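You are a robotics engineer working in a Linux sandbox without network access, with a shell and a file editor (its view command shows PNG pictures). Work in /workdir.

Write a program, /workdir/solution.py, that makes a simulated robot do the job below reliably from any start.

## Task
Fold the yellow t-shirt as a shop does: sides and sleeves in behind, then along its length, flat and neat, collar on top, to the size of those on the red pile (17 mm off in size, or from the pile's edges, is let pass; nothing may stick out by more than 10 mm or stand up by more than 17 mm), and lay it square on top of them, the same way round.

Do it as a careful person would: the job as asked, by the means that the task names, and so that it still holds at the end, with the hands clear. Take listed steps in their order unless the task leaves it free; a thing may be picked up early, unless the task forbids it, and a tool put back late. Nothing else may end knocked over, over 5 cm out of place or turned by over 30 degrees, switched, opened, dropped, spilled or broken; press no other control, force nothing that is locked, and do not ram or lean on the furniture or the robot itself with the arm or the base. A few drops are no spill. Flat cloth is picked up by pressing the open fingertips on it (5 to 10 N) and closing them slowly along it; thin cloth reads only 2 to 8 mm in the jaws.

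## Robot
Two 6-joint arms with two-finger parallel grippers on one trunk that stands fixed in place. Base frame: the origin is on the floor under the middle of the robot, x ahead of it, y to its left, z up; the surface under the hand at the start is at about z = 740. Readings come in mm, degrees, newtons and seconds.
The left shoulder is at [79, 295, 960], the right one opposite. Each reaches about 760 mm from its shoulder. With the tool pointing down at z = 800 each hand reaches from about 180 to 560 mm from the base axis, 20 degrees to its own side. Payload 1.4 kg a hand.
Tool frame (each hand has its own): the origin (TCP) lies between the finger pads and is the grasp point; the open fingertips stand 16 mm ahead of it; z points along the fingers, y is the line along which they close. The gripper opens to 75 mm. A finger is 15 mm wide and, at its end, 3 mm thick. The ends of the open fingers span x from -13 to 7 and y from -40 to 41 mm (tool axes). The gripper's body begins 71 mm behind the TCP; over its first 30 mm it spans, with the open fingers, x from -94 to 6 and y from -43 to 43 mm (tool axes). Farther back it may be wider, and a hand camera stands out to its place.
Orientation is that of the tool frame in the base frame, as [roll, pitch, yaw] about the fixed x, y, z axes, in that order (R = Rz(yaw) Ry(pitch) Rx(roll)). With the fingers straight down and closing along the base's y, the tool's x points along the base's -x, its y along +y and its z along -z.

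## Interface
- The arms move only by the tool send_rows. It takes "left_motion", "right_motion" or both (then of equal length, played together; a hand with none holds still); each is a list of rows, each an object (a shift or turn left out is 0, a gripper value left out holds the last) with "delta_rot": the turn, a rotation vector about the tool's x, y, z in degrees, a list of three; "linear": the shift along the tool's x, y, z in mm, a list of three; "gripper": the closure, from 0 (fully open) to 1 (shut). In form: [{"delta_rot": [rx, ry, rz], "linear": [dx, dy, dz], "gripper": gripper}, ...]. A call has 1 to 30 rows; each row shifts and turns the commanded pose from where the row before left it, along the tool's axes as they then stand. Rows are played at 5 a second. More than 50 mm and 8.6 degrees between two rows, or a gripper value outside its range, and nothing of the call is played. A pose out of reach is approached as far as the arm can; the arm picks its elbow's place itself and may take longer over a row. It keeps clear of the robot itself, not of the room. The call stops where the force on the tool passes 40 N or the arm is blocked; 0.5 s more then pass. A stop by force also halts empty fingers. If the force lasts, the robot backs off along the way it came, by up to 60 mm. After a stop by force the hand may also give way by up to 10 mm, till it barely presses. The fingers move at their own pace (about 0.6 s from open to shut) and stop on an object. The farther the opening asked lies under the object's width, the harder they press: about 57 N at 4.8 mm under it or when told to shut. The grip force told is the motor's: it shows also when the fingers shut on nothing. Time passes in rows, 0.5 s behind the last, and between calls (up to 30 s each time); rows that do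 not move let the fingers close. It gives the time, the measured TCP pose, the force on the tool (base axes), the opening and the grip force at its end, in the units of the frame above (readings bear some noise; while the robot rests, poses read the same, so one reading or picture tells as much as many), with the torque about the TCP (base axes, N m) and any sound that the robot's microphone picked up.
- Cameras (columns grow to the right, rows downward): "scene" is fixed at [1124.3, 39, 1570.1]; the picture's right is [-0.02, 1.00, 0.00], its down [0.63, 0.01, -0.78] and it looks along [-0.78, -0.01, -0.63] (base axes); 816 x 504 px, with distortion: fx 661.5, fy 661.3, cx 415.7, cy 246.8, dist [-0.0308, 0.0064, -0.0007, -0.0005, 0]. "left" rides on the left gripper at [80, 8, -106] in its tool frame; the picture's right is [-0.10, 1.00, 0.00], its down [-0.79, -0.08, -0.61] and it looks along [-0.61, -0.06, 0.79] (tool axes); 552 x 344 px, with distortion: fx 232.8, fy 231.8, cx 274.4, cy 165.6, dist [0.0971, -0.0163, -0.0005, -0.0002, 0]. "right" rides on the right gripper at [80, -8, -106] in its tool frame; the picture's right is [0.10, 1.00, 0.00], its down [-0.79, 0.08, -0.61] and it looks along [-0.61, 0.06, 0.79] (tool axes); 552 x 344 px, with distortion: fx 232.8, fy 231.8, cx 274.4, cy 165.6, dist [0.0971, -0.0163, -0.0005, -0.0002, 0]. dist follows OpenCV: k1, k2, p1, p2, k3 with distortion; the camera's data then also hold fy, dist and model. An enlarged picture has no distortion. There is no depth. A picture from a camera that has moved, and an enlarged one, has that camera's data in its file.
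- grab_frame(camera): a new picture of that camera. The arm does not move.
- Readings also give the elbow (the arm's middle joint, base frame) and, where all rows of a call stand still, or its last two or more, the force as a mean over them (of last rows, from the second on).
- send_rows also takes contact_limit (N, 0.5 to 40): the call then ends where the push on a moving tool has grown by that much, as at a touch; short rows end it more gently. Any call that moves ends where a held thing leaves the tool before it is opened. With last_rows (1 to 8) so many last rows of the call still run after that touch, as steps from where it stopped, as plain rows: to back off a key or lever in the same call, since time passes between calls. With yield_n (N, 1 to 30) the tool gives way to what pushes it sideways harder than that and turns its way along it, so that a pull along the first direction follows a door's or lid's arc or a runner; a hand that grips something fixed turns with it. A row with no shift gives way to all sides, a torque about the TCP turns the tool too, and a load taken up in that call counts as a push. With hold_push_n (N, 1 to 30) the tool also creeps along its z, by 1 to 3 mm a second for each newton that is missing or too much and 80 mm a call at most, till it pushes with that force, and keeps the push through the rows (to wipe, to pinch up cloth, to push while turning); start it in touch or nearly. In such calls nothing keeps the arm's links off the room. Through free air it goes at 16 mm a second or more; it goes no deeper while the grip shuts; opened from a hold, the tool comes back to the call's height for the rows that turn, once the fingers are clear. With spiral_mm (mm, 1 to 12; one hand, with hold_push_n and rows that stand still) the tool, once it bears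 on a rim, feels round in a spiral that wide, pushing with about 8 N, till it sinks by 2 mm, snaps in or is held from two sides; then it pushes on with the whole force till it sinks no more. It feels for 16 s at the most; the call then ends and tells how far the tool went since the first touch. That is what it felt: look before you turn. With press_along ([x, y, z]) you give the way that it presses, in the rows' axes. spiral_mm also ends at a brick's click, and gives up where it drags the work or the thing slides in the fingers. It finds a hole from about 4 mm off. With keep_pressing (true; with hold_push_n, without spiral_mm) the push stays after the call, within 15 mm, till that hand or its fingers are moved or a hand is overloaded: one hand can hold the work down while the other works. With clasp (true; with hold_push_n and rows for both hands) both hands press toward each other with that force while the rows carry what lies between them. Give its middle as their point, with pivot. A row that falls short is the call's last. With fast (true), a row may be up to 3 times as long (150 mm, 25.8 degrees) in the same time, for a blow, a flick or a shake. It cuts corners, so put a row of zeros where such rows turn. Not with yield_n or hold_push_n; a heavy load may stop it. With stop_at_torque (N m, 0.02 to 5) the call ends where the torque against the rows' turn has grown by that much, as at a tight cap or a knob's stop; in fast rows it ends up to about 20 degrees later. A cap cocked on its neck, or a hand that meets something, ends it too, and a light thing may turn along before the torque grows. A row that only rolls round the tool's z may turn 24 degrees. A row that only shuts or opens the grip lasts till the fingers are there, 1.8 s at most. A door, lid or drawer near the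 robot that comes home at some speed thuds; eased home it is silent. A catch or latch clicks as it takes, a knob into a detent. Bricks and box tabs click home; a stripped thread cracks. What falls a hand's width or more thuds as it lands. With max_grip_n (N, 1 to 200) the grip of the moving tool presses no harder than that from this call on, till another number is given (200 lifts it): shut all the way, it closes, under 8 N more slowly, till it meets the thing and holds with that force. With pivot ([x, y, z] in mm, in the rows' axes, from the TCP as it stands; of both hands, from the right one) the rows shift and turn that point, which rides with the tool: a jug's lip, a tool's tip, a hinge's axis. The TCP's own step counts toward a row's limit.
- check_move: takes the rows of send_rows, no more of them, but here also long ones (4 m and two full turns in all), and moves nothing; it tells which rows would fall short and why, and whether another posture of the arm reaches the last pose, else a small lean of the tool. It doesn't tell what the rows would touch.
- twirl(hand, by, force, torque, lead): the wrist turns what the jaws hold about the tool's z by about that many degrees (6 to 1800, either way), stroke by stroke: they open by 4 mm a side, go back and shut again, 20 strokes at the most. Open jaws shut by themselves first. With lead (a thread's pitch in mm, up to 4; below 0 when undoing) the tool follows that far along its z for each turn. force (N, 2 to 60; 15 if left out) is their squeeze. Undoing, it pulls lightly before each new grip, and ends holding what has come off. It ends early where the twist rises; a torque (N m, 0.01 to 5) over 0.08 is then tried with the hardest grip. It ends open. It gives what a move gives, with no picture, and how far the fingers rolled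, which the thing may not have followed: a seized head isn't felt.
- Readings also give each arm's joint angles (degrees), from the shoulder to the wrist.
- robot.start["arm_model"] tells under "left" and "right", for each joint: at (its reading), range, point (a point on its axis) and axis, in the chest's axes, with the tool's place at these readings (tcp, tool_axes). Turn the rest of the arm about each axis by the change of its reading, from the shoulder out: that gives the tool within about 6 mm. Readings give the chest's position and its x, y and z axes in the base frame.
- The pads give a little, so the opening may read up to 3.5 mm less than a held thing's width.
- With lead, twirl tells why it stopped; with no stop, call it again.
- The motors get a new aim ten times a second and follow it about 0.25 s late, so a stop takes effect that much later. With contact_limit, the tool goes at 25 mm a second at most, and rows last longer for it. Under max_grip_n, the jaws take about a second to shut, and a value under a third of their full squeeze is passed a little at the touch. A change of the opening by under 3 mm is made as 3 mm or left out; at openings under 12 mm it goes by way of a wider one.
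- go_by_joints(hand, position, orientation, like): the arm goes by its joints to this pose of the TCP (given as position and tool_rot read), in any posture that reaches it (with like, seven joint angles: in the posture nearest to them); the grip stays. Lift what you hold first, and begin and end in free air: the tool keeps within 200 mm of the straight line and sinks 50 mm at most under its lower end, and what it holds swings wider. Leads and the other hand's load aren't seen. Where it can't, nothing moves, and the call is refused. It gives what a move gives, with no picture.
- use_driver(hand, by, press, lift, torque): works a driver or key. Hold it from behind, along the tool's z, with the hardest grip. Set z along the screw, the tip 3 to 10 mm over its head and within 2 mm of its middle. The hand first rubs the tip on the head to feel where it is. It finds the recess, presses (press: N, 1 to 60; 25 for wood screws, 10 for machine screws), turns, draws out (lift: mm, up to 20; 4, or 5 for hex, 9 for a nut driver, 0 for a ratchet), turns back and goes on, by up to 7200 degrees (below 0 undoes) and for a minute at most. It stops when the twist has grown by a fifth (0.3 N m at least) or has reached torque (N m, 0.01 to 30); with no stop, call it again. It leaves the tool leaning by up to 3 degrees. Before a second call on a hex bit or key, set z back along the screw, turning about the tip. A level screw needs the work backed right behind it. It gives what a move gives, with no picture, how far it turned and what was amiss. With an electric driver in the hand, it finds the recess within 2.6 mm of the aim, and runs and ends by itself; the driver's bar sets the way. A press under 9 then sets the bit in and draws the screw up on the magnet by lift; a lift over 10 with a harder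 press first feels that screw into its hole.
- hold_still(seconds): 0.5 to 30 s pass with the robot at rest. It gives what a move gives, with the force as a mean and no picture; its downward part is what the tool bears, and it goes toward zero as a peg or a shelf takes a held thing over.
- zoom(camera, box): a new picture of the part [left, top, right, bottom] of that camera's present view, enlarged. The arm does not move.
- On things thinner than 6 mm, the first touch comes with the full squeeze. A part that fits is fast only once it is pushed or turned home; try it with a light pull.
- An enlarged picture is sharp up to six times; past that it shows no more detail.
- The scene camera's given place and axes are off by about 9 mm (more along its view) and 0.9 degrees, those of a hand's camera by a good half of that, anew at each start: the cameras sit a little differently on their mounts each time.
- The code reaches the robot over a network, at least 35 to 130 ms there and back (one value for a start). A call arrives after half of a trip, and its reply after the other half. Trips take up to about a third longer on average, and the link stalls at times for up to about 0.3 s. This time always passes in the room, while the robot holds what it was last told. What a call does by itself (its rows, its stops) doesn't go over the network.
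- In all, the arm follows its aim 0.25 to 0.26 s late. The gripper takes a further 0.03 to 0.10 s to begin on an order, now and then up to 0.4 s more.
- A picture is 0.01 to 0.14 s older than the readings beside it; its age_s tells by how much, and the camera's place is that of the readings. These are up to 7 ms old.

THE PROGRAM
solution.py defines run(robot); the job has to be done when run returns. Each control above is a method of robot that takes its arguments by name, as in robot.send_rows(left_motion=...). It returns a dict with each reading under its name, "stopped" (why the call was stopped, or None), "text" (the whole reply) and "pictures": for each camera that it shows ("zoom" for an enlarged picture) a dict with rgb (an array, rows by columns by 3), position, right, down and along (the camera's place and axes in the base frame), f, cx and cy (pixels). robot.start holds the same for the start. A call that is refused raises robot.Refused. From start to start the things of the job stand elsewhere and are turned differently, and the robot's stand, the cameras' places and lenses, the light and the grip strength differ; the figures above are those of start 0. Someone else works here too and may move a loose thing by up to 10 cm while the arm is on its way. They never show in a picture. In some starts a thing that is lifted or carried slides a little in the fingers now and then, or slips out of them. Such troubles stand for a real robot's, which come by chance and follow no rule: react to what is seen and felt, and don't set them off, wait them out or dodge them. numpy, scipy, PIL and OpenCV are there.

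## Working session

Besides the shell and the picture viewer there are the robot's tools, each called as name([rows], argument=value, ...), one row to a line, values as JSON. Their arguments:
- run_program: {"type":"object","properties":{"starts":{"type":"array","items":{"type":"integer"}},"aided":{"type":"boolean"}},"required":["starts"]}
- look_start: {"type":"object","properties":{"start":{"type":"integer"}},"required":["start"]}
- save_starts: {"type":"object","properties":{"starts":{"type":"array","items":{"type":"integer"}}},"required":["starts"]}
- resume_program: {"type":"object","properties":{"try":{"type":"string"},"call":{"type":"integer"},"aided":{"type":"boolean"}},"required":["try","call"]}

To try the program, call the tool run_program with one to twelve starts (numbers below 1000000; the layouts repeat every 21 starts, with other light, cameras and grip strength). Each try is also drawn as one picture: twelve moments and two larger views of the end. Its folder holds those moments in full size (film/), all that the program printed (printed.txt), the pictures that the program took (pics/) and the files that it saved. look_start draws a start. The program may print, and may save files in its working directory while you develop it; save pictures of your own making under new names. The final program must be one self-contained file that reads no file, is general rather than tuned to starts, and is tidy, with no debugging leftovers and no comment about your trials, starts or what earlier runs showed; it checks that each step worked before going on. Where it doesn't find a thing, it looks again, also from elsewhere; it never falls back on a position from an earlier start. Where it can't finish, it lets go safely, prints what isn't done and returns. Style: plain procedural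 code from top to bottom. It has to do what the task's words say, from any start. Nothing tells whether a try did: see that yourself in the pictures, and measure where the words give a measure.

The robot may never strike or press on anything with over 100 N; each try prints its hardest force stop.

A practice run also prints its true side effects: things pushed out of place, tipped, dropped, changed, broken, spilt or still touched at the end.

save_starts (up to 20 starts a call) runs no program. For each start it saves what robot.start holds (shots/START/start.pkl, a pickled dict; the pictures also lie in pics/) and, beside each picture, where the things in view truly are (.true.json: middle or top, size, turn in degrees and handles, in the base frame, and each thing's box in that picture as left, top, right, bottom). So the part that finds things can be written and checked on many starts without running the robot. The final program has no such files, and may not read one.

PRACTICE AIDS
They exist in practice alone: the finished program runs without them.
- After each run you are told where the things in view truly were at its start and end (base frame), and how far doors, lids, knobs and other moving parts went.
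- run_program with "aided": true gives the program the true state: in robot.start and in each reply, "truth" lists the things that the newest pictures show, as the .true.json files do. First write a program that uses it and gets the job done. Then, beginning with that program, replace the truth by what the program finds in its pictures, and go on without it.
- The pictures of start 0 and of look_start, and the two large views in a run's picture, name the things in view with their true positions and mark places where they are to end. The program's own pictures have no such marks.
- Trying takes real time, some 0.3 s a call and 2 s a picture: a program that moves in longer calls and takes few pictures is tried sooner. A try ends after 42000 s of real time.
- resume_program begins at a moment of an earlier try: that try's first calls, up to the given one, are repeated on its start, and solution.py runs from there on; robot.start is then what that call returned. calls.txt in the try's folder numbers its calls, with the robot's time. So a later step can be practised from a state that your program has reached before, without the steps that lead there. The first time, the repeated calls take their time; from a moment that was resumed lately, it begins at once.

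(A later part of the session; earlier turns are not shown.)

```bash
cd /workdir/dev/parts; cat p5_fold.py p6_pile.py p7_run.py
```

```text
# ---------------------------------------------------------------- folding

SIDE_GRIPS = np.array([[-140.0, 190], [-420, 145]])       # about where a sleeve and the hem are pinched
SIDE_SLACK = np.array([48.0, 32])                        # so much of the flap goes into its bend, there
SHOULDER_GRIPS = mirrored([SHIRT_LENGTH / 2 - 32, 78])   # from the middle of the strip


def arc(start, end, level, last_height):
    """A flat arc that turns a flap over without pulling at the cloth that lies."""
    share = np.linspace(0, 1, 9)
    heights = last_height * share + (10 + 0.3 * length(end - start)) * np.sin(np.pi * share)
    return at_height(start + (end - start) * (1 - np.cos(np.pi * share[:, None])) / 2, level + heights)


def plan_pull(bot, pose, grips, ends, last_height, combs):
    """The move that pinches at two grips and turns the cloth over to these ends, all in the frame of a pose.

    Each of `combs` tells how far the opened fingers go on and up, to lay the flap's edge flat.
    """
    starts, ends = to_table(pose, grips), to_table(pose, ends)
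    way = unit((ends - starts).mean(0))
    tracks = [arc(start, end, bot.table_z, last_height) for start, end in zip(starts, ends)]
    move = easiest(plan_move(bot, dict(zip(hands, tracks)), dict.fromkeys(hands, bearing(way)), np.zeros(len(tracks[0])), (30, 25),
                             {hand: np.r_[on * way, up] for hand, (on, up) in zip(hands, combs)}) for hands in (HANDS, HANDS[::-1]))
    move.follows = np.eye(2) - 2 * np.outer(way, way)
    return move


def pull_cost(bot, poses, grips, ends):
    """Roughly how hard that move is at each of many poses."""
    way = unit(np.mean(ends - grips, 0))
    costs = []
    for hands in (HANDS, HANDS[::-1]):
        places = dict(zip(hands, np.moveaxis(placed(poses, ends + 20 * way), 1, 0)))
        costs.append(pinching_cost(bot, hands, poses, grips, bearing(way))
                     + ease(pair_room(bot, places), *(laying_room(bot, hand, places[hand]) for hand in hands)))
    return np.min(costs, 0)


def side_cost(bot, poses, side):
    ends = SIDE_GRIPS * [1, -1] + np.outer(bot.pile.size[1] + SIDE_SLACK - 15, [0, 1])
    return pull_cost(bot, poses, SIDE_GRIPS * [1, side], ends * [1, side])


def collar_ends(bot, grips, strip_length):
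    """Where grips at the shoulders of the strip, given from its middle, go when it is folded along its length."""
    return grips * [-1, 1] + [strip_length - 2 * (bot.pile.size[0] - 3), 0]


def pack_after(bot, strips):
    """The poses of the pack that strips with their middles at these poses give."""
    return moved(strips, SHIRT_LENGTH / 2 - 1.5 * bot.pile.size[0] - 5, 0, 180)


def pack_price(bot, packs):
    """What it adds to the work that the pack lies at these poses; it can be slid, and turned a little, at a price."""
    aside = from_table(bot.pile.pose, packs[:, :2])[:, 1]
    sliding = 1.5 + (wrap(packs[:, 2] - bot.pile.pose[2]) / 25) ** 2 + np.maximum(210 - np.abs(aside), 0) / 30
    return ease(lying_room(bot, placed(packs, corners_of(bot.pile.size)))) + np.minimum(0.4 * tow_cost(bot, packs), sliding)


def length_cost(bot, strips):
    """Roughly how hard it is to fold strips at these poses along their length and to bring the pack to the pile."""
    return pull_cost(bot, strips, SHOULDER_GRIPS, collar_ends(bot, SHOULDER_GRIPS, SHIRT_LENGTH)) + pack_price(bot, pack_after(bot, strips))


def strip_price(bot, poses):
    """What it adds to the work that the shirt lies at these poses when its sides are in; it can be slid, at a price."""
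    return np.minimum(0.3 * length_cost(bot, moved(poses, -SHIRT_LENGTH / 2)), 2 + np.abs(wrap(poses[:, 2] - bot.pile.pose[2] - 180)) / 120)


def folding_cost(bot, poses):
    """How hard it is to fold a shirt that lies flat at these poses."""
    sides = [side_cost(bot, poses, side) for side in (1, -1)]
    return np.minimum(*sides) + 0.6 * np.minimum(np.maximum(*sides), 4) + strip_price(bot, poses)


def folded_edge(bot, shirt, pose, side):
    """The straight edge on one side of a shirt, as the pose of its point beside the collar."""
    x, y = from_table(pose, shirt.outline).T
    on_edge = (side * y > 20) & (x > 25 - SHIRT_LENGTH) & (x < -45)
    if on_edge.sum() > 40:
        slope, offset = np.polyfit(x[on_edge], y[on_edge], 1)
        dev_say("edge", side, "at collar %.0f hem %.0f" % (side * offset, side * (offset - 430 * slope)), "rough %.1f" % np.abs(y[on_edge] - slope * x[on_edge] - offset).max())  #DEV
        if np.std(y[on_edge] - slope * x[on_edge]) < 8 and abs(slope) < 0.1 and abs(side * (offset - 100 * slope) - bot.pile.size[1] / 2) < 25:
            return moved(pose, 0, offset, np.degrees(np.arctan(slope)))
    raise Spoilt("a side is not folded in straight")


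def edge_beyond(bot, views, line, side):
    """By some views, how far an edge of the cloth that faces to one side lies beyond a line: at the hem and at the collar."""
    grid = np.moveaxis(np.mgrid[15 - SHIRT_LENGTH:-40:8, -45:75], 0, -1)
    places = at_height(to_table(line, grid * [1, side]), bot.table_z + 7).astype(np.float32)
    points = []
    for view in views:
        bare, yellow, _ = np.moveaxis(seen_at(bot, view, view.masks, places) > 127, -1, 0)
        points.append(grid[:, :-14][yellow[:, :-14] & ~yellow[:, 1:-13] & bare[:, 6:-8] & bare[:, 14:]])
    x, y = np.vstack(points).T
    dev_edge(bot, side, x, y)  #DEV
    if len(x) < 8:
        return None
    return least_squares(lambda ends: np.r_[(np.interp(x, [-SHIRT_LENGTH, 0], ends) - y) / 5, np.diff(ends) / 15],
                         [np.median(y)] * 2, loss="cauchy").x


def onto_line(bot, marks, line, side, other_edge):
    """The shifts of the hands, still holding a side's flap, that roll its fold onto a line."""
    views = [snap(bot, hand) for hand in marks]
    beyond = edge_beyond(bot, views, line, side)
    if beyond is None:
        return {hand: mark - tip_now(bot, hand) - np.r_[12 * side * heading(line[2] + 90), 0] for hand, mark in marks.items()}
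    opposite = None if other_edge is None else edge_beyond(bot, views, other_edge, -side)
    dev_say("   beyond", beyond, "opposite", opposite)  #DEV
    beyond = beyond + (0 if opposite is None else np.clip(opposite.mean(), -20, 20))
    pulls = {hand: 2 * np.interp(from_table(line, mark[:2])[0], [-SHIRT_LENGTH, 0], beyond) for hand, mark in marks.items()}
    return {hand: np.r_[-side * np.clip(pull, -20, 40) * heading(line[2] + 90), 0] for hand, pull in pulls.items()}


def find_unfolded(bot, pose, folded_side):
    """Look at a shirt that should lie flat near a pose, but for one folded side (0 for none)."""
    shirt = find_shirt(bot, to_table(pose, SHIRT_CORNERS), 5)
    pose = flat_pose(shirt, pose, RIM_Y * folded_side < 55, 13)
    if pose is None:
        raise Spoilt("the shirt no longer lies flat")
    return shirt, pose


def find_strip(bot, pose):
    """Look at the shirt, which should lie near a pose with both sides in; gives it with the pose of its middle and its size."""
    wanted = np.array([SHIRT_LENGTH, bot.pile.size[1]])
    strip = find_shirt(bot, to_table(pose, corners_of(wanted + 40)), 7)
    pose, size = measure_folded(strip, pose[2])
    dev_folded(bot, strip, pose, size)  #DEV
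    if (np.abs(size - wanted) > [45, 22]).any():
        raise Spoilt("the sides are not folded in to the pile's width")
    return strip, pose, size


def try_move(bot, shirt, pose, cost_at, plan_at):
    """Do the move that `plan_at` plans, or else slide the shirt to where it is easier.

    Tells whether the move was done (None after a slide), and gives the pose at which the shirt is to be looked for.
    """
    move = plan_at(pose)
    dev_say("try at", pose, "strain %.1f" % move.strain, "rough %.1f" % cost_at(pose[None])[0])  #DEV
    if move.strain > EASY or cost_at(pose[None])[0] > EASY + 5:
        goal = make_way(bot, shirt, pose, cost_at, plan_at, move.strain)
        if goal is not None:
            return None, goal
        if move.strain > 5 * EASY:
            raise Spoilt("the shirt is not folded: the arms can't reach round it")
    return carry_out(bot, move), pose


def fold_side(bot, shirt, pose, side, folded_side):
    """Fold one side in with its sleeve; gives the pose at which the shirt then lies."""
    misses, width = 0, bot.pile.size[1]
    for _ in range(8):
        other_edge = folded_edge(bot, shirt, pose, folded_side) if folded_side else None
        line = moved(other_edge, 0, side * width, side * 0.7) if folded_side else moved(pose, 0, side * width / 2)
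        grips = grips_near(shirt, pose, np.array([sleeve_tip(shirt, pose, side), HEM_CORNER * [1, side]]), 13 + 3 * misses)
        ends = from_table(pose, to_table(line, from_table(line, to_table(pose, grips)) * [1, -1] + np.outer(SIDE_SLACK, [0, side])))

        def cost_at(poses):
            return pull_cost(bot, poses, grips, ends) + (strip_price(bot, poses) if folded_side else 0.4 * np.minimum(side_cost(bot, poses, -side), 4))

        def plan_at(pose):
            move = plan_pull(bot, pose, grips, ends, 22, [(25, 8), (25, -3)])
            move.kind, move.opening = "side", 26 + 5 * misses
            move.trim = lambda bot, marks: onto_line(bot, marks, line, side, other_edge)
            dev_line(line, side)  #DEV
            return move

        done, pose = try_move(bot, shirt, pose, cost_at, plan_at)
        if done:
            return pose
        misses += done is not None
        shirt, pose = find_unfolded(bot, pose, folded_side)
    raise Spoilt("a side is not folded in")


def fold_length(bot, pose):
    """Fold the collar end of the long strip, whose middle is near this pose, over its hem; gives the pose of the pack."""
    misses = 0
    for _ in range(8):
        strip, pose, size = find_strip(bot, pose)
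        grips = grips_near(strip, pose, mirrored(size / 2 - [12, 0]), 15 + 3 * misses)

        def plan_at(pose):
            move = plan_pull(bot, pose, grips, collar_ends(bot, grips, size[0]), 28, [(28, -6)] * 2)
            move.kind, move.opening, move.trim = "length", 32 + 4 * misses, onto_marks
            move.strain += 0.7 * pack_price(bot, pack_after(bot, pose[None]))[0]
            return move

        done, pose = try_move(bot, strip, pose, lambda poses: length_cost(bot, poses), plan_at)
        if done:
            return pack_after(bot, pose)
        misses += done is not None
    raise Spoilt("the shirt is not folded along its length")


def fold(bot, shirt, pose):
    """Fold a shirt that lies flat and face down; gives the pose of the pack, which has the collar on top."""
    first = min((1, -1), key=lambda side: side_cost(bot, pose[None], side)[0])
    pose = fold_side(bot, shirt, pose, first, 0)
    shirt, pose = find_unfolded(bot, pose, first)
    pose = fold_side(bot, shirt, pose, -first, first)
    return fold_length(bot, moved(pose, -SHIRT_LENGTH / 2))
# ---------------------------------------------------------------- onto the pile

HIGHEST = PILE_HEIGHT / 2 + 17                           # above the pile, for any part of the pack
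BITE = 9.0                                               # a pinch so near the pack's edge takes all its layers
# Places on the pack's rim by which it can be nudged, in halves of its size.
NUDGE_GRIPS = np.array([[-1, y] for y in (-0.75, -0.4, 0, 0.4, 0.75)] + [[x, y] for x in (-0.5, -0.1, 0.35) for y in (-1, 1)])


def find_pack(bot, pose, level):
    """Look at the folded shirt, which should lie on a level near a pose; gives it with its pose and its size."""
    seen = find_shirt(bot, to_table(pose, corners_of(bot.pile.size + 40)), level + 12 - bot.table_z)
    pack = whole_thickness(bot, seen, 1, level)
    pose, size = measure_folded(pack, pose[2])
    dev_folded(bot, pack, pose, size)  #DEV
    if (size - bot.pile.size > [30, 30]).any() or (size - bot.pile.size < [-45, -22]).any():
        raise Spoilt("the shirt is not folded to the pile's size")
    return pack, pose, size


def tow_grips(bot, poses):
    """Where packs at these poses have to be pinched, in their own frame, so that they follow straight to the pile."""
    ahead, aside = from_table(bot.pile.pose, poses[:, :2]).T
    return np.c_[-12 - 70 * ahead / np.maximum(np.abs(aside), 1), -np.sign(aside) * (bot.pile.size[1] / 2 - BITE)]


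def tow_cost(bot, poses):
    """Roughly how hard it is to draw packs at these poses onto the pile. They should lie beside it, a little ahead."""
    grips = tow_grips(bot, poses)
    starts, ends = moved(poses, grips[:, :1], grips[:, 1:])[:, :2], to_table(bot.pile.pose, grips)
    reach = np.min([ease(pinching_room(bot, hand, starts, poses[:, 2] + 90) + 15, 735 - length(ends - bot.arms[hand].root[:2]))
                    for hand in HANDS], 0)
    gap = np.abs(from_table(bot.pile.pose, poses[:, :2])[:, 1]) - bot.pile.size[1]
    return reach + ((grips[:, 0] + 45) / 25) ** 2 + ((gap - 55) / 50) ** 2 + (wrap(poses[:, 2] - bot.pile.pose[2]) / 5) ** 2


def plan_tow(bot, pose, grip):
    """The move by which a hand draws the pack up onto the pile, with the pinched side lifted clear of the pile's edge.

    The pack creeps toward its collar on the way, which is allowed for.
    """
    start, end = to_table(pose, grip), to_table(bot.pile.pose, grip - [9, 0])
    total = max(length(end - start), 170)
    gone = np.r_[0, 0, np.linspace(15, total - 50, 6), total - np.array([31, 19, 7, 0])]
    heights = np.r_[-PILE_HEIGHT, -17, np.interp(gone[2:-4], [15, 55, 110, total - 50], [12, 42, 72, 85]), 81, 64, 42, 14]
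    track = at_height(start + np.outer(gone / total, end - start), bot.pile.top + heights)
    turns = wrap(bot.pile.pose[2] - pose[2]) * gone / total
    move = easiest(plan_move(bot, {hand: track}, {hand: pose[2] + 90}, turns, (12, 8)) for hand in HANDS)
    move.kind, move.opening, move.follows, move.trim = "tow", 50.0, np.eye(2), onto_marks
    move.strain += 0.7 * tow_cost(bot, pose[None])[0]
    return move


def tow_onto_pile(bot, pose):
    """Bring the pack, which lies near this pose, beside the pile and then onto it."""
    find_pile(bot)
    misses = 0
    for _ in range(8):
        pack, pose, size = find_pack(bot, pose, bot.table_z)
        pose = moved(pose, max(bot.pile.size[0] - size[0], 0) / 2)       # a collar that is turned up falls back on the way

        def plan_at(at):
            return plan_tow(bot, at, grips_near(pack, pose, tow_grips(bot, at[None]) * [1, 1.3], BITE + 2 * misses)[0])

        done, goal = try_move(bot, pack, pose, lambda poses: tow_cost(bot, poses), plan_at)
        if done:
            return
        misses, pose = misses + (done is not None), goal
    raise Spoilt("the folded shirt is not on the pile")


def plan_nudge(bot, pack, pose, size):
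    """The short pull at its rim that brings the pack most nearly square on the pile; None if none helps.

    Drawn at a grip, the pack turns as a trailer does.
    """
    corners = corners_of(size)
    wanted = from_table(pose, to_table(bot.pile.pose, corners)) - corners
    pulls = np.mgrid[-70:71:2, -70:71:2].reshape(2, -1).T.astype(float)
    options = []
    for grip, place in zip(grips_near(pack, pose, size / 2 * NUDGE_GRIPS, BITE), NUDGE_GRIPS):
        turns = (grip[0] * pulls[:, 1] - grip[1] * pulls[:, 0]) / (85 ** 2 + length(grip) ** 2)
        left = wanted - pulls[:, None] - turns[:, None, None] * ((corners - grip)[:, ::-1] * [-1, 1])
        errors = np.sqrt((left ** 2).sum(-1).mean(1)) + 1000 * (unit(pulls) @ unit(grip) < 0.2)
        options.append((errors.min(), grip, pulls[errors.argmin()], 0 if place[0] == -1 else 90))
    for error, grip, pull, across in sorted(options, key=lambda option: option[0]):
        if error < 0.8 * np.sqrt((wanted ** 2).sum(1).mean()) and off_pile(bot, to_table(pose, grip)) < -8:
            start, end = to_table(pose, [grip, grip + pull])
            move = plan_draw(bot, [start], [end], bot.pile.top, pose[2] + across, wrap(bot.pile.pose[2] - pose[2]))
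            move.kind, move.opening, move.trim = "nudge", 46.0, onto_marks
            dev_say("nudge", grip, pull, "left %.1f" % error, "strain %.1f" % move.strain)  #DEV
            if move.strain < 2 * EASY:
                return move


def heights_of(bot, pack, pose):
    """Points of the pack on the pile with their heights above it: where the pattern of the cloth agrees between the views."""
    def blur(layers, width):
        return ndimage.gaussian_filter(layers, (0, width, width)[-layers.ndim:])

    grid = to_table(pose, np.moveaxis(np.mgrid[-130:131:2, -110:111:2], 0, -1))
    lights = [np.log(view.rgb[..., :2].mean(-1, dtype=np.float32) + 4) for view in pack.views]
    levels, agreement = np.arange(0, 71, 2.0), []
    for z in levels:
        points = at_height(grid, bot.pile.top + z).astype(np.float32)
        seen = np.array([seen_at(bot, view, view.masks, points)[..., 1] > 127 for view in pack.views], np.float32)
        light = seen * [seen_at(bot, view, light, points) for view, light in zip(pack.views, lights)]
        pattern = seen * (blur(light, 0.7) / (blur(seen, 0.7) + 1e-6) - blur(light, 3) / (blur(seen, 3) + 1e-6))
        pattern /= np.sqrt(blur(pattern ** 2, 5) + 1e-5)
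        agreement.append(blur(pattern.sum(0) ** 2 - (pattern ** 2).sum(0), 5) / (blur(seen.sum(0) ** 2 - seen.sum(0), 5) + 0.5))
    sure = (np.max(agreement, 0) > 0.4) & (map_value(pack.distance, grid) < -8)
    heights = levels[np.argmax(agreement, 0)]
    patches, _ = ndimage.label(sure & (ndimage.morphological_gradient(heights, 3) < 9))
    kept = (patches > 0) & (np.bincount(patches.ravel())[patches] > 400)
    return at_height(grid[kept], heights[kept])


def pat(bot, place):
    """Press the half-open fingertips on the pack near a place, with both well inside its rim."""
    x, y = from_table(bot.pile.pose, place)
    jaws = 90 if bot.pile.size[0] / 2 - abs(x) < bot.pile.size[1] / 2 - abs(y) else 0
    inside = bot.pile.size / 2 - 20 - 15 * heading(jaws)
    track = at_height(to_table(bot.pile.pose, np.clip([[x, y]] * 2, -inside, inside)), bot.pile.top + np.array([4, 9]))
    move = easiest(plan_move(bot, {hand: track}, {hand: bot.pile.pose[2] + jaws}, np.zeros(2), (25, 30)) for hand in HANDS)
    ways = move.strain < 2 * EASY and come_down(bot, move.paths, (45, 12), 40)
    dev_say("PAT", from_table(bot.pile.pose, place), "strain %.1f" % move.strain)  #DEV
    if ways:
        (hand, path), = move.paths.items()
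        play(bot, {hand: ways[hand] + [path[0]] + [pushing(bot.arms[hand], path[0], [0, 0, -force]) for force in (3, 6, 6)]}, speed=200)
        regain_aim(bot)
        play(bot, backed_off(bot, {hand: joints_now(bot, hand)}, (1, 40, 110)), speed=np.array([200, 200, 400]))


def peaks_of(points):
    """The places of the highest few of these points of the pack, where they stand up."""
    points, peaks = points[points[:, 2] > HIGHEST - 6], []
    while len(points) and len(peaks) < 3:
        top = points[points[:, 2] >= points[:, 2].max() - 2, :2]
        peaks.append(top[length(top - top.mean(0)).argmin()])
        points = points[length(points[:, :2] - peaks[-1]) > 50]
    return peaks


def faults_of(bot, pack, pose, size, points):
    """What is amiss with the pack on the pile, of which these points of its top are known."""
    corners = from_table(bot.pile.pose, to_table(pose, corners_of(size)))
    red = np.all([colour_map(bot, pack.views, 2, z) for z in (bot.table_z + 5, bot.pile.top)], 0) & (pack.distance > 22)
    checks = {"it is not of the pile's size": np.abs(size - bot.pile.size).max() > 15,
              "it is not square on the pile": np.abs(corners - corners_of(bot.pile.size)).max() > 16 or red.sum() > 250,
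              "cloth sticks out": off_box(from_table(pose, pack.outline), -size / 2, size / 2).max() > 10,
              "cloth stands up": (points[:, 2] > HIGHEST + 2).sum() > 20,
              "the collar is not on top": not shows_front(bot, pack, moved(pose, size[0] / 2 - 4), bot.pile.top + 15)}
    dev_verdict(bot, pack, pose, size, points, corners, red)  #DEV
    return [fault for fault, found in checks.items() if found]


def tidy_on_pile(bot):
    """Nudge the pack till it lies square on the pile, and pat it flat; gives what is then still amiss."""
    nudges = pats = 0
    while True:
        pack, pose, size = find_pack(bot, bot.pile.pose, bot.pile.top)
        off = np.abs(from_table(bot.pile.pose, to_table(pose, corners_of(size))) - corners_of(size)).max()
        dev_say("ON PILE", from_table(bot.pile.pose, pose[:2]), "turn %.1f" % wrap(pose[2] - bot.pile.pose[2]), "size", size, "off %.1f" % off)  #DEV
        move = off > 9 + nudges and nudges < 5 and plan_nudge(bot, pack, pose, size)
        if move:
            carry_out(bot, move)
            nudges += 1
            continue
        points = heights_of(bot, pack, pose)
        dev_heights(bot, pose, points)  #DEV
        if pats == 2 or not peaks_of(points):
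            return faults_of(bot, pack, pose, size, points)
        for peak in peaks_of(points):
            pat(bot, peak)
        pats += 1
# ---------------------------------------------------------------- the job

def do_job(bot):
    """Spread, fold and stack the shirt, afresh while it doesn't come out well and there is time; gives what is amiss at the end."""
    survey(bot)
    find_pile(bot)
    while True:
        try:
            tow_onto_pile(bot, fold(bot, *spread(bot)))
            faults = tidy_on_pile(bot)
        except Spoilt as reason:
            faults = [str(reason)]
        dev_spoilt(bot, faults)  #DEV
        if not faults or bot.reply["time_s"] > PATIENCE - 400:
            return faults


def run(robot):
    bot = wake(robot)
    try:
        faults = do_job(bot)
    except (GiveUp, robot.Refused) as reason:
        faults = [str(reason)]
        if any(holding(bot, hand) for hand in HANDS):
            let_go(bot, {hand: [] for hand in HANDS})
    print("Not done: " + "; ".join(faults) if faults else "The shirt is folded and lies on the pile.")
    travel(bot, dict.fromkeys(HANDS, PARKED), FULL_OPENING)
```

```bash
cd /workdir/dev/parts; cat p2z_shape.py
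```

```text
# ---------------------------------------------------------------- the shirt's shape

PILE_HEIGHT = 42.0
# One half of the flat shirt's outline in its own frame: x toward the collar, from the collar's top.
SHIRT_LENGTH, HALF_WIDTH = 430.0, 155.0
HALF_SHIRT = np.array([[-16.0, 0], [-12, 30], [0, 53], [-38, 134], [-72, 190], [-109, 243], [-189, 201], [-173, 157],
                       [-SHIRT_LENGTH, HALF_WIDTH], [-SHIRT_LENGTH, 0]])
CUFF, HEM_CORNER = HALF_SHIRT[5:7].mean(0), HALF_SHIRT[8]
SHIRT_CORNERS = np.vstack([HALF_SHIRT, HALF_SHIRT[-2::-1] * [1, -1]])
SHIRT_RIM = np.vstack([between(a, b, length(b - a) / 7) for a, b in zip(SHIRT_CORNERS, SHIRT_CORNERS[1:])])
RIM_X, RIM_Y = SHIRT_RIM.T
LYING_RIM = np.vstack([mirrored(point) for point in (*HALF_SHIRT[[2, 3, 5, 8]], (-230, 205), (-330, HALF_WIDTH), (-SHIRT_LENGTH, 50))])
TOP_RIM = RIM_X > -200
YOKE_RIM = RIM_X > -50
HEM_RIM = RIM_X < -270
BODY_RIM = (RIM_X < -235) | (RIM_X > -22)
CUFF_RIM = (SHIRT_RIM @ [-0.47, 0.88] > 238) & TOP_RIM


def outward(outline, reach):
    """Bearings of a counter-clockwise outline's outer side."""
    return bearing(np.roll(outline, -reach, 0) - np.roll(outline, reach, 0)) - 90


def rim_gaps(shirt, pose):
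    """For each point of the flat shirt's rim: how far outside the cloth it lies, and how well on the outline (0 to 1)."""
    places = to_table(pose, SHIRT_RIM)
    nearest = cKDTree(shirt.outline).query(places)[1]
    skew = wrap(outward(shirt.outline, 3)[nearest] - outward(SHIRT_RIM, 2) - pose[2])
    gaps = map_value(shirt.distance, places)
    return gaps, np.exp(-(gaps / 9) ** 2 - (skew / 30) ** 2)


def settle_pose(shirt, pose, points):
    return least_squares(lambda p: map_value(shirt.distance, to_table(p, points)), pose, loss="cauchy", f_scale=4,
                         x_scale=[1, 1, 0.3], max_nfev=25).x


def match_rim(shirt, part, angles=np.arange(0, 360, 3.0)):
    """The pose in which a part of the flat shirt's rim lies best on the outline, and the share of it that does."""
    outline, bearings = shirt.outline[::2], outward(shirt.outline, 3)[::2]
    points, middle = SHIRT_RIM[part], SHIRT_RIM[part].mean(0)
    corner = outline.mean(0) - 600
    peaks = []
    for angle in angles:
        seen, model = np.nonzero(np.abs(wrap(bearings[:, None] - outward(SHIRT_RIM, 2)[part] - angle)) < 20)
        middles = outline[seen] - to_table(np.array([0, 0, angle]), points[model] - middle)
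        votes = np.bincount(np.clip((middles - corner) / 6, 0, 199).astype(int) @ [200, 1], minlength=40000)
        votes = cv2.GaussianBlur(votes.reshape(200, 200).astype(np.float32), (0, 0), 1.1)
        place = corner + 6 * (np.array(np.unravel_index(votes.argmax(), votes.shape)) + 0.5)
        peaks.append((votes.max(), moved(np.r_[place, angle], *-middle)))
    heights = np.array([height for height, _ in peaks])
    summits = np.flatnonzero(heights == ndimage.maximum_filter1d(heights, 7, mode="wrap"))
    poses = [settle_pose(shirt, peaks[i][1], points) for i in summits[np.argsort(-heights[summits])[:5]]]
    shares = [rim_gaps(shirt, pose)[1][part].mean() for pose in poses]
    return poses[np.argmax(shares)], max(shares)


def covered(shirt, pose, low, high):
    """The share of a box, given in the frame of a pose, that is cloth."""
    points = np.mgrid[low[0]:high[0]:10, low[1]:high[1]:10].reshape(2, -1).T
    return (map_value(shirt.distance, to_table(pose, points)) < 0).mean()


def find_neck(shirt):
    """The stretch of the outline that is most like a notch between two sloping shoulders: its misfit and the shirt's pose by it."""
    steps = np.arange(-28, 29)
    stretches = shirt.outline[(np.arange(len(shirt.outline))[:, None] + steps) % len(shirt.outline)]
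    found = []
    for half in range(10, 16):
        right, left = stretches[:, 28 - half], stretches[:, 28 + half]
        across, width = unit(left - right), length(left - right)[:, None] / 2
        x, y = (((stretches - (left + right)[:, None] / 2) * axis[:, None]).sum(-1) for axis in (across[:, ::-1] * [1, -1], across))
        shapes = np.stack([(np.abs(steps) < half) * (1 - (y / width) ** 2), (steps < -half) * (-y - width), (steps > half) * (y - width)], -1)
        sizes = np.clip(-(shapes * x[..., None]).sum(1) / ((shapes ** 2).sum(1) + 1e-9), [9, 0.3, 0.3], [24, 1, 1])
        misses = (x + (shapes * sizes[:, None]).sum(-1)) * np.where(np.abs(steps) <= half + 2, 1, 0.35)
        misfit = np.sqrt((misses ** 2).mean(1)) + np.abs(width[:, 0] - 50) / 25
        best = misfit.argmin()
        found.append((misfit[best], np.r_[(left[best] + right[best]) / 2, bearing(across[best]) - 90]))
    return min(found, key=lambda neck: neck[0])


def find_yoke(shirt, expected):
    """The shirt's pose by its neck and shoulders, or None; less is asked of them near a place where they are expected."""
    misfit, pose = find_neck(shirt)
    dev_say("neck? %.2f" % misfit, pose)  #DEV
    if misfit > (2.6 if expected is not None and length(pose[:2] - expected) < 90 else 1.65):
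        pose, share = max((match_rim(shirt, TOP_RIM & (side * RIM_Y > -90)) for side in (1, -1)), key=lambda match: match[1])
        dev_say("one side? %.2f" % share, pose)  #DEV
        if share < 0.66:
            return None
    return pose if covered(shirt, pose, (-130, -90), (-45, 90)) > 0.85 else None


def find_hem(shirt):
    """The shirt's pose by its hem with both sides, or else with one; None if the outline shows neither."""
    pose, share = match_rim(shirt, HEM_RIM)
    dev_say("hem? %.2f" % share, pose)  #DEV
    if share > 0.7:
        return pose
    pose, share = max((match_rim(shirt, (RIM_X < -425) | ((RIM_X < -300) & (side * RIM_Y > 0))) for side in (1, -1)),
                      key=lambda match: match[1])
    dev_say("hem, one side? %.2f" % share, pose)  #DEV
    return pose if share > 0.83 else None


def cloth_around(shirt, radius):
    """For each point of the outline, the share of a disk round it that is cloth: a quarter at a square corner."""
    counts = cKDTree(shirt.points).query_ball_point(shirt.outline, radius, return_length=True)
    return counts * CELL ** 2 / (np.pi * radius ** 2)


def tip_near(shirt, place, reach):
    """The sharpest point of the outline near a place on it."""
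    distance = length(shirt.outline - place)
    return shirt.outline[np.argmin(np.where(distance < reach, cloth_around(shirt, 40), 1) + 0.001 * distance)]


def grip_at_tip(shirt, tip):
    """Where to pinch a tip of the outline, and the bearing along which the jaws should close."""
    inward = unit(shirt.points[length(shirt.points - tip) < 40].mean(0) - tip)
    return tip + 18 * inward, bearing(inward)


def grips_near(shirt, pose, points, inset):
    """The points nearest to the given ones that lie so far inside the cloth, all in the frame of a pose."""
    inside = from_table(pose, shirt.points[map_value(shirt.distance, shirt.points) < -inset])
    return inside[cKDTree(inside).query(points)[1]]


def measure_folded(shape, angle):
    """A folded shirt with its collar toward about this bearing: the pose of its middle, and its length and width."""
    pose = np.r_[shape.points.mean(0), angle]
    for _ in range(4):
        x, y = from_table(pose, shape.outline).T
        facing = wrap(outward(shape.outline, 4) - pose[2])
        along = (x > x.min() + 25) & (x < x.max() - 45)
        left, right = along & (np.abs(facing - 90) < 40), along & (np.abs(facing + 90) < 40)
        bottom = (np.abs(facing) > 140) & (x < x.min() + 45)
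        if min(left.sum(), right.sum(), bottom.sum()) < 5:
            raise Spoilt("the folded shirt has no clear edges")
        slopes = [np.polyfit(x[side], y[side], 1)[0] for side in (left, right)]
        low, high = np.array([np.median(x[bottom]), np.median(y[right])]), np.array([x.max(), np.median(y[left])])
        pose = moved(pose, *(low + high) / 2, np.degrees(np.arctan(np.mean(slopes))))
    return pose, high - low


def whole_thickness(bot, seen, colour, level):
    """The shape of a folded shirt that lies on a level, with all that its views show at any height of it."""
    shape = shape_of(np.any([seen.patch] + [colour_map(bot, seen.views, colour, level + z) for z in (1, 23)], 0))
    shape.views = [view for view in seen.views if view.camera in HANDS]
    return shape


def seams_ahead(bot, pile, pose):
    """How much of dark seams, as at a neckline, the top of the pile shows in the front half of a pose."""
    grid = at_height(to_table(pose, np.moveaxis(np.mgrid[5:80, -65:66], 0, -1)), bot.table_z + PILE_HEIGHT).astype(np.float32)
    seams = [0.0]
    for view in pile.views:
        red = cv2.erode(seen_at(bot, view, view.masks, grid)[..., 2], disk(12)) > 127
        level = cv2.GaussianBlur(np.log(seen_at(bot, view, view.rgb, grid).sum(-1, dtype=np.float32) + 4), (0, 0), 2)
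        seams += list(cv2.morphologyEx(level, cv2.MORPH_BLACKHAT, disk(10))[red])
    return np.mean(np.square(seams))


def find_pile(bot):
    """Find the top shirt of the red pile: its pose, with x toward its collar, and its size."""
    near = bot.pile and to_table(bot.pile.pose, corners_of(bot.pile.size + 40))
    pile = whole_thickness(bot, find_patch(bot, 2, bot.table_z + 33, near, "red pile"), 2, bot.table_z + PILE_HEIGHT / 2)
    centre, size, angle = cv2.minAreaRect(pile.outline.astype(np.float32))
    angle = max(angle + 90 * (size[1] > size[0]) + np.array([0, 180]), key=lambda angle: seams_ahead(bot, pile, np.r_[centre, angle]))
    pose, size = measure_folded(pile, wrap(angle))
    bot.pile = SimpleNamespace(pose=pose, size=size, top=bot.table_z + PILE_HEIGHT)
    dev_pile(bot)  #DEV


def find_shirt(bot, near=None, height=3):
    shirt = find_patch(bot, 1, bot.table_z + height, near, "yellow shirt")
    dev_look(bot, shirt, height)  #DEV
    return shirt


def close_up(bot, grid):
    """The brightness of a grid of points in space, from an enlarged picture by the hand that sees them best."""
    samples = grid[::14, ::15].reshape(-1, 3)
    postures = {hand: np.vstack([joints_now(bot, hand), bot.lookouts[hand]]) for hand in HANDS}
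    quality = {hand: sight_quality(bot, hand, postures[hand], samples).min(1) + 0.15 * (np.arange(len(postures[hand])) == 0)
               for hand in HANDS}
    hand = max(HANDS, key=lambda hand: quality[hand].max())
    if quality[hand].argmax() > 0:
        travel(bot, {hand: postures[hand][quality[hand].argmax()]})
        regain_aim(bot)
    view = snap(bot, hand)
    settle_view(bot, view)
    place, axes = camera_pose(bot, view)
    pixels = pixels_of(view.lens, (samples - place) @ axes)
    box = np.clip(np.r_[pixels.min(0) - 4, pixels.max(0) + 4], [0, 0, 20, 20], [531, 323, 551, 343])
    picture = bot.robot.zoom(camera=hand, box=box.astype(int).tolist())["pictures"]["zoom"]
    pixels = pixels_of({key: picture[key] for key in ("f", "cx", "cy")}, (grid - place) @ axes @ view.told[1].T @ told_pose(picture)[1])
    light = cv2.GaussianBlur(picture["rgb"][..., :2].mean(-1, dtype=np.float32), (0, 0), 0.8)
    return cv2.remap(light, pixels.astype(np.float32), None, cv2.INTER_LINEAR, borderMode=cv2.BORDER_REPLICATE)


def shows_front(bot, shirt, pose, level):
    """Whether the front of the shirt is on top: its deep neckline shows as two dark arcs well inside the outline."""
    grid = to_table(pose, np.moveaxis(np.mgrid[25:-116:-1, -90:91], 0, -1))
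    picture = close_up(bot, at_height(grid, level))
    light = np.log(cv2.GaussianBlur(picture, (0, 0), 0.8) + 4)
    seams = np.minimum(cv2.morphologyEx(light, cv2.MORPH_BLACKHAT, disk(4)), 0.15) * (map_value(shirt.distance, grid) < -19)
    depth, bend, middle, y = np.meshgrid(np.arange(45, 90.0), np.arange(0.008, 0.02, 0.002), np.arange(-15, 16, 3), np.arange(-30, 31, 2))
    arcs = [ndimage.map_coordinates(seams, [25 + depth - inner - tighter * bend * y ** 2, 90 + middle + y], order=1).mean(-1)
            for inner, tighter in ((0, 1), (13, 1.25))]
    dev_face(bot, pose, picture, np.minimum(*arcs).max())  #DEV
    return np.minimum(*arcs).max() > 0.042
```

```bash
cd /workdir/dev/parts; cat p4_spread.py
```

```text
# ---------------------------------------------------------------- spreading the shirt

LONGEST_HANG = 520.0
TUG_GRIPS = mirrored([-10, 80])                          # on the shoulders, beside the collar


def way_up(first, top, level, hang, count=6):
    """Places through which a hand lifts cloth till it hangs free above `top`, and the share of the way."""
    share = np.linspace(0, 1, count + 1)
    heights = first[2] + 30 + (level + hang + 15 - first[2] - 30) * (1 - (1 - share) ** 1.3)
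    return np.vstack([first, at_height(first[:2] + (top - first[:2]) * share[:, None] ** 1.3, heights)]), np.r_[0, share]


def way_down(lay, level, hang, run):
    """Places through which a hand lays hanging cloth out behind it; it draws the cloth at first and ends steeply."""
    share = np.array([0.87, 0.72, 0.56, 0.4, 0.26, 0.13, 0.05, 0])
    return at_height(lay[:2] - run * share[:, None] ** 1.35 * heading(lay[2]), level + 15 + hang * share)


def plan_draw_out(bot, grip, jaws, level):
    """The move that lifts the shirt at one grip and lays it out in a line, so that its lowest point trails."""
    lays = all_poses(bot)
    lying = [[-x, y] for x in (120, 300, 470) for y in (-90, 90)]
    lays = lays[lying_room(bot, placed(lays, lying)).min(1) > -60]
    tops = moved(lays, -LONGEST_HANG)[:, :2]
    common = ease(lying_room(bot, placed(lays, lying)), off_platform(tops) - 30) + length(tops - grip) / 1500
    for ends in ([[0, 0], [-410, 40]], [[0, 0], [-480, -40]]):
        common += np.min([pinching_cost(bot, hands, lays, ends, None) for hands in (HANDS, HANDS[::-1])], 0) / 2
    options = []
    for hand in HANDS:
        cost = common + ease(laying_room(bot, hand, lays[:, :2]), pinching_room(bot, hand, grip[None]),
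                             lifting_room(bot, hand, at_height(tops, bot.table_z + LONGEST_HANG + 15)))
        options += [(cost[i], hand, lays[i], tops[i]) for i in best_few(lays, cost, 3)]
    for _, hand, lay, top in sorted(options, key=lambda option: option[0]):
        track = np.vstack([way_up(at_height(grip, level), top, bot.table_z, LONGEST_HANG)[0],
                           way_down(lay, bot.table_z, LONGEST_HANG, LONGEST_HANG)])
        move = plan_move(bot, {hand: track}, {hand: jaws}, np.zeros(len(track)), (50, 1000))
        if move.strain < UNFIT - 3:
            move.kind, move.lay, move.lying = "line", lay, to_table(lay, lying + [[20, 0], [-LONGEST_HANG, 0]])
            move.speeds = np.r_[150, [480] * 6, [400] * 5, [260] * 3]
            return move


def swing_to(hands, apart, lays, side):
    """How far the line between two hands turns, without their crossing, from the bearing `apart` to its place in each lay."""
    ahead = 90 * SIDE[hands[0]]
    return wrap(lays[..., 2] + 90 * side - ahead) - wrap(apart - ahead)


def laying_cost(bot, hands, lays, side, cloth):
    """How hard it is for two hands to lay hanging cloth out, the first hand ending on this side (1 left) of each lay."""
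    ends, tops = (dict(zip(hands, np.moveaxis(placed(lays, mirrored([x, side * cloth.span / 2])), 1, 0))) for x in (0, -cloth.run))
    cost = ease(pair_room(bot, ends), pair_room(bot, tops))
    for hand in hands:
        cost += ease(710 - length(ends[hand] - bot.arms[hand].root[:2]), off_platform(ends[hand]) - 40, off_platform(tops[hand]) - 15,
                     lifting_room(bot, hand, at_height(tops[hand], bot.table_z + cloth.hang + 15)) + 10)
    return cost


def plan_lay(bot, hands, grips, jaws, lay, side, cloth):
    """The move that lifts cloth at two grips and lays it out."""
    apart = grips[0] - grips[1]
    swing = swing_to(hands, bearing(apart), lay, side)
    up, share = way_up(at_height(grips.mean(0), bot.table_z), moved(lay, -cloth.run)[:2], bot.table_z, cloth.hang)
    middles = np.vstack([up, way_down(lay, bot.table_z, cloth.hang, cloth.run)])
    share = np.r_[share, np.ones(len(middles) - len(share))]
    spans = length(apart) + (cloth.span - length(apart)) * share
    halves = at_height(heading(bearing(apart) + swing * share) * spans[:, None] / 2, 0)
    move = plan_move(bot, dict(zip(hands, (middles + halves, middles - halves))), dict(zip(hands, jaws)), swing * share,
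                     cloth.slack, dict.fromkeys(hands, np.r_[cloth.comb * heading(lay[2]), 0]))
    move.lay, move.speeds = lay, np.r_[150, [min(cloth.hang + 60, 380)] * (len(middles) - 5), [200] * 3]
    return move


def plan_spread(bot, kind, grips, jaws, cloth, lying, wanted):
    """The best move that lifts the shirt at two grips, stretches it and lays it out behind the hands; None if there is none.

    `lying` are points of the cloth in the frame of a lay in which the first grip ends on the left.
    `wanted(lays, side)` gives the further cost of each lay in which the first grip ends on that side.
    """
    options = []
    for side in (1, -1):
        lays = all_poses(bot)
        rooms = lying_room(bot, placed(lays, np.vstack([lying * [1, side], mirrored([-cloth.run, 120])])))
        lays, rooms = lays[rooms.min(1) > -50], rooms[rooms.min(1) > -50]
        common = ease(rooms) + wanted(lays, side)
        for hands in (HANDS, HANDS[::-1]):
            cost = (common + laying_cost(bot, hands, lays, side, cloth) + pinching_cost(bot, hands, np.zeros((1, 3)), grips, None)
                    + 0.5 * (swing_to(hands, bearing(grips[0] - grips[1]), lays, side) / 120) ** 2)
            options += [(cost[i], hands, side, lays[i]) for i in best_few(lays, cost, 4)]
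    best = None
    for cost, hands, side, lay in sorted(options, key=lambda option: option[0])[:8]:
        if best and best.cost < cost + 1.5:
            break
        move = plan_lay(bot, hands, grips, jaws, lay, side, cloth)
        move.kind, move.side, move.cost, move.lying = kind, side, cost + move.strain / 3, to_table(lay, lying * [1, side])
        if move.strain < UNFIT - 3 and (best is None or move.cost < best.cost):
            best = move
    return best


def regrip_cost(bot, poses, grips, jaws=None):
    return np.min([pinching_cost(bot, hands, poses, grips, jaws) for hands in (HANDS, HANDS[::-1])], 0)


def plan_by_ends(bot, shirt, ends):
    """Spread a shirt that lies in a line by its two ends; if the first is a cuff, the shoulders come to trail."""
    grips, jaws = zip(*(grip_at_tip(shirt, end) for end in ends))
    cloth = SimpleNamespace(span=max(length(grips[0] - grips[1]) + 30, 450), hang=320, run=335, slack=(50, 70), comb=0)
    lying = np.vstack([mirrored(point) for point in ((10, 250), (-160, 200), (-310, 140))])

    def wanted(lays, side):
        return sum(regrip_cost(bot, lays, [[-175, way * 165], [-280, -way * 90]]) for way in (1, -1)) / 2

    return plan_spread(bot, "ends", np.array(grips), jaws, cloth, lying, wanted)


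def shoulder_grips(shirt, pose, farthest):
    """Two places just inside the shoulders, as far from the collar as both run on unfolded, and that distance."""
    steps, facing = np.arange(7, farthest // 4 + 3), outward(shirt.outline, 4)
    runs = [(length(shirt.outline - to_table(pose, [0, side * 53])).argmin() + side * steps) % len(facing) for side in (1, -1)]
    unfolded = np.all([np.abs(side * wrap(facing[run] - pose[2]) - 33) < 32 for side, run in zip((1, -1), runs)], 0)
    last = max(np.cumprod(unfolded).sum() - 3, 0)
    return np.array([shirt.outline[run[last]] - 14 * heading(facing[run[last]]) for run in runs]), 4.0 * steps[last]


def plan_by_shoulders(bot, shirt, pose, face_up, lays_done):
    """Lay the shirt out flat by its shoulders, if possible face down and where it is easily folded."""
    grips, distance = shoulder_grips(shirt, pose, 80 if face_up else 124)
    x, y = -13 - 0.42 * distance, 47 + 0.9 * distance
    dev_say("shoulders at", x, y, from_table(pose, grips))  #DEV
    cloth = SimpleNamespace(span=max(2 * y, length(grips[0] - grips[1])) + 8, hang=SHIRT_LENGTH + x, run=SHIRT_LENGTH + x + 45,
                            slack=(35, 30), comb=25)

    def wanted(lays, side):
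        if face_up == (side < 0):
            return folding_cost(bot, moved(lays, -x)) + 0.3 * np.minimum(regrip_cost(bot, lays, TUG_GRIPS - [x - 10, 0]), 10)
        return 8 + 8 * lays_done + regrip_cost(bot, lays, mirrored([0, 125]), 0)

    move = plan_spread(bot, "shoulders", grips, [pose[2]] * 2, cloth, LYING_RIM - [x, 0], wanted)
    if move:
        move.neck, move.face_up = moved(move.lay, -x)[:2], face_up != (move.side < 0)
    return move


def plan_by_hem(bot, shirt, pose, face_up):
    """Lay the shirt out by the corners of its hem: face down if its face is known, else with the shoulders in reach."""
    grips = grips_near(shirt, pose, mirrored(HEM_CORNER), 13)
    cloth = SimpleNamespace(span=max(length(grips[0] - grips[1]), 280) + 10, hang=415, run=450, slack=(45, 45), comb=25)
    lying = np.vstack([mirrored(point) for point in ((15, 155), (-130, 160), (-270, 220), (-350, 170), (-420, 60))])

    def wanted(lays, side):
        cost = regrip_cost(bot, lays, mirrored([-370, 125]), 0)
        return np.minimum(cost + 8, 0.7 * folding_cost(bot, moved(lays, -417, 0, 180))) if face_up == (side > 0) else cost + 8

    move = plan_spread(bot, "hem", to_table(pose, grips), [pose[2]] * 2, cloth, lying, wanted)
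    if move:
        move.neck, move.face_up = moved(move.lay, -415)[:2], None if face_up is None else face_up != (move.side > 0)
    return move


def plan_tug(bot, shirt, yoke):
    """The short pull beside the collar that draws a ridge out of the yoke of a shirt whose body lies flat; else None."""
    pose = flat_pose(shirt, yoke, HEM_RIM, 0)
    if pose is None or off_box(from_table(pose, yoke[:2]), np.array([-70, -40]), np.array([-7, 40])) > 0:
        return None
    grips = grips_near(shirt, yoke, TUG_GRIPS, 11)
    ends = to_table(pose, grips + [8, from_table(pose, yoke[:2])[1] / 2])
    move = plan_draw(bot, to_table(yoke, grips), ends, bot.table_z - 3, yoke[2], 0)
    move.kind, move.opening, move.lying, move.neck, move.face_up = "tug", 30.0, to_table(pose, LYING_RIM), pose[:2], False
    dev_say("tug? strain %.1f" % move.strain, from_table(pose, yoke[:2]))  #DEV
    return move if move.strain < 4 * EASY else None


def plan_line(bot, shirt, last):
    """The move that draws the shirt out by a cuff, or else by the sharpest tip that a hand can reach."""
    out_of_reach = np.maximum(25 - np.max([pinching_room(bot, hand, shirt.outline) for hand in HANDS], 0), 0)
    cost = cloth_around(shirt, 40) + out_of_reach / 100
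    if last and last.kind == "line":
        cost += 0.001 * from_table(last.lay, shirt.outline)[:, 0]
    else:
        cuff = to_table(match_rim(shirt, CUFF_RIM)[0], HALF_SHIRT[5:7])
        cost += 0.004 * length(shirt.outline[:, None] - cuff).min(1)
    return plan_draw_out(bot, *grip_at_tip(shirt, shirt.outline[cost.argmin()]), bot.table_z)


def plan_off_pile(bot, shirt):
    """The move that takes the shirt off the pile, if most of it lies there; else None."""
    if np.mean(off_pile(bot, shirt.points) < 0) < 0.6:
        return None
    rim = np.maximum(off_pile(bot, shirt.points), map_value(shirt.distance, shirt.points))
    distance = np.min([length(shirt.points - bot.arms[hand].root[:2]) for hand in HANDS], 0)
    cost = 5 * np.maximum(rim + 35, 0) + 3 * np.maximum(distance - 630, 0) + length(from_table(bot.pile.pose, shirt.points) - [100, 90])
    return plan_draw_out(bot, shirt.points[cost.argmin()], bot.pile.pose[2], bot.pile.top)


def flat_pose(shirt, pose, part, leeway):
    """The pose of a shirt near the given one if this part of its body and shoulders lies flat; else None."""
    pose, _ = match_rim(shirt, BODY_RIM & part, pose[2] + np.arange(-36, 37, 3.0))
    gaps = rim_gaps(shirt, pose)[0]
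    dev_say("flat?", pose, "gaps body %.0f yoke %.0f" % (gaps[part & BODY_RIM].max(), gaps[part & (RIM_X > -30)].max(initial=-99)))  #DEV
    return pose if gaps[part & (BODY_RIM | (RIM_X > -30))].max() < 15 + leeway else None


def sleeve_tip(shirt, pose, side):
    """The middle of the outermost part of a sleeve, in the shirt's frame."""
    x, y = from_table(pose, shirt.points).T * [[1], [side]]
    reach = np.max(y, where=x > -270, initial=0)
    return np.array([np.mean(x[(x > -270) & (y > reach - 35)]), side * reach])


def ready_pose(shirt, yoke, leeway):
    """The pose of a shirt, with its neck at `yoke`, that lies flat enough to be folded; else None."""
    pose = flat_pose(shirt, yoke, True, leeway)
    if pose is None or length(pose[:2] - yoke[:2]) > 22 + leeway:
        return None
    dev_say("sleeves", [sleeve_tip(shirt, pose, side) for side in (1, -1)], "neck", from_table(pose, yoke[:2]))  #DEV
    return pose if min(side * sleeve_tip(shirt, pose, side)[1] for side in (1, -1)) > 172 - 2 * leeway else None


def plan_next_lay(bot, shirt, yoke, face_up, moves):
    """The lay by the shoulders or the hem for a shirt that lies partly open, after these kinds of moves; None if there is none."""
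    move = yoke is not None and moves.count("shoulders") < 3 and plan_by_shoulders(bot, shirt, yoke, face_up, moves.count("shoulders"))
    if not move and moves.count("hem") < 3:
        hem = find_hem(shirt)
        move = hem is not None and plan_by_hem(bot, shirt, hem, face_up)
    return move


def spread(bot):
    """Work on the shirt till it lies flat and face down; gives it and its pose."""
    shirt, last, moves = find_shirt(bot, None, 8), None, []
    while bot.reply["time_s"] < PATIENCE:
        move = plan_off_pile(bot, shirt)
        if not move and len(shirt.points) * CELL ** 2 > 65000:
            yoke, face_up = find_yoke(shirt, last and last.neck), last and last.face_up
            if yoke is not None:
                face_up = shows_front(bot, shirt, yoke, bot.table_z + 3)
            if yoke is not None and not face_up:
                move = moves.count("tug") < 3 and moves[-2:] != ["tug"] * 2 and plan_tug(bot, shirt, yoke)
                pose = None if move else ready_pose(shirt, yoke, 1.5 * max(len(moves) - 3, 0))
                if pose is not None:
                    return shirt, pose
            move = move or plan_next_lay(bot, shirt, yoke, face_up, moves)
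        if not move and last and last.kind == "line":
            along = from_table(last.lay, shirt.outline)[:, 0]
            move = np.ptp(along) > 360 and plan_by_ends(bot, shirt, [tip_near(shirt, shirt.outline[i], 25) for i in (along.argmax(), along.argmin())])
        move = move or plan_line(bot, shirt, last)
        if not move:
            raise GiveUp("the shirt is not spread out: no hand can lift it")
        last = move if carry_out(bot, move) else None
        moves = [] if move.kind == "line" else moves + [move.kind]
        shirt = find_shirt(bot, move.lying if last else np.vstack([move.lying, shirt.outline[::20]]))
    raise GiveUp("the shirt is not spread out")
```

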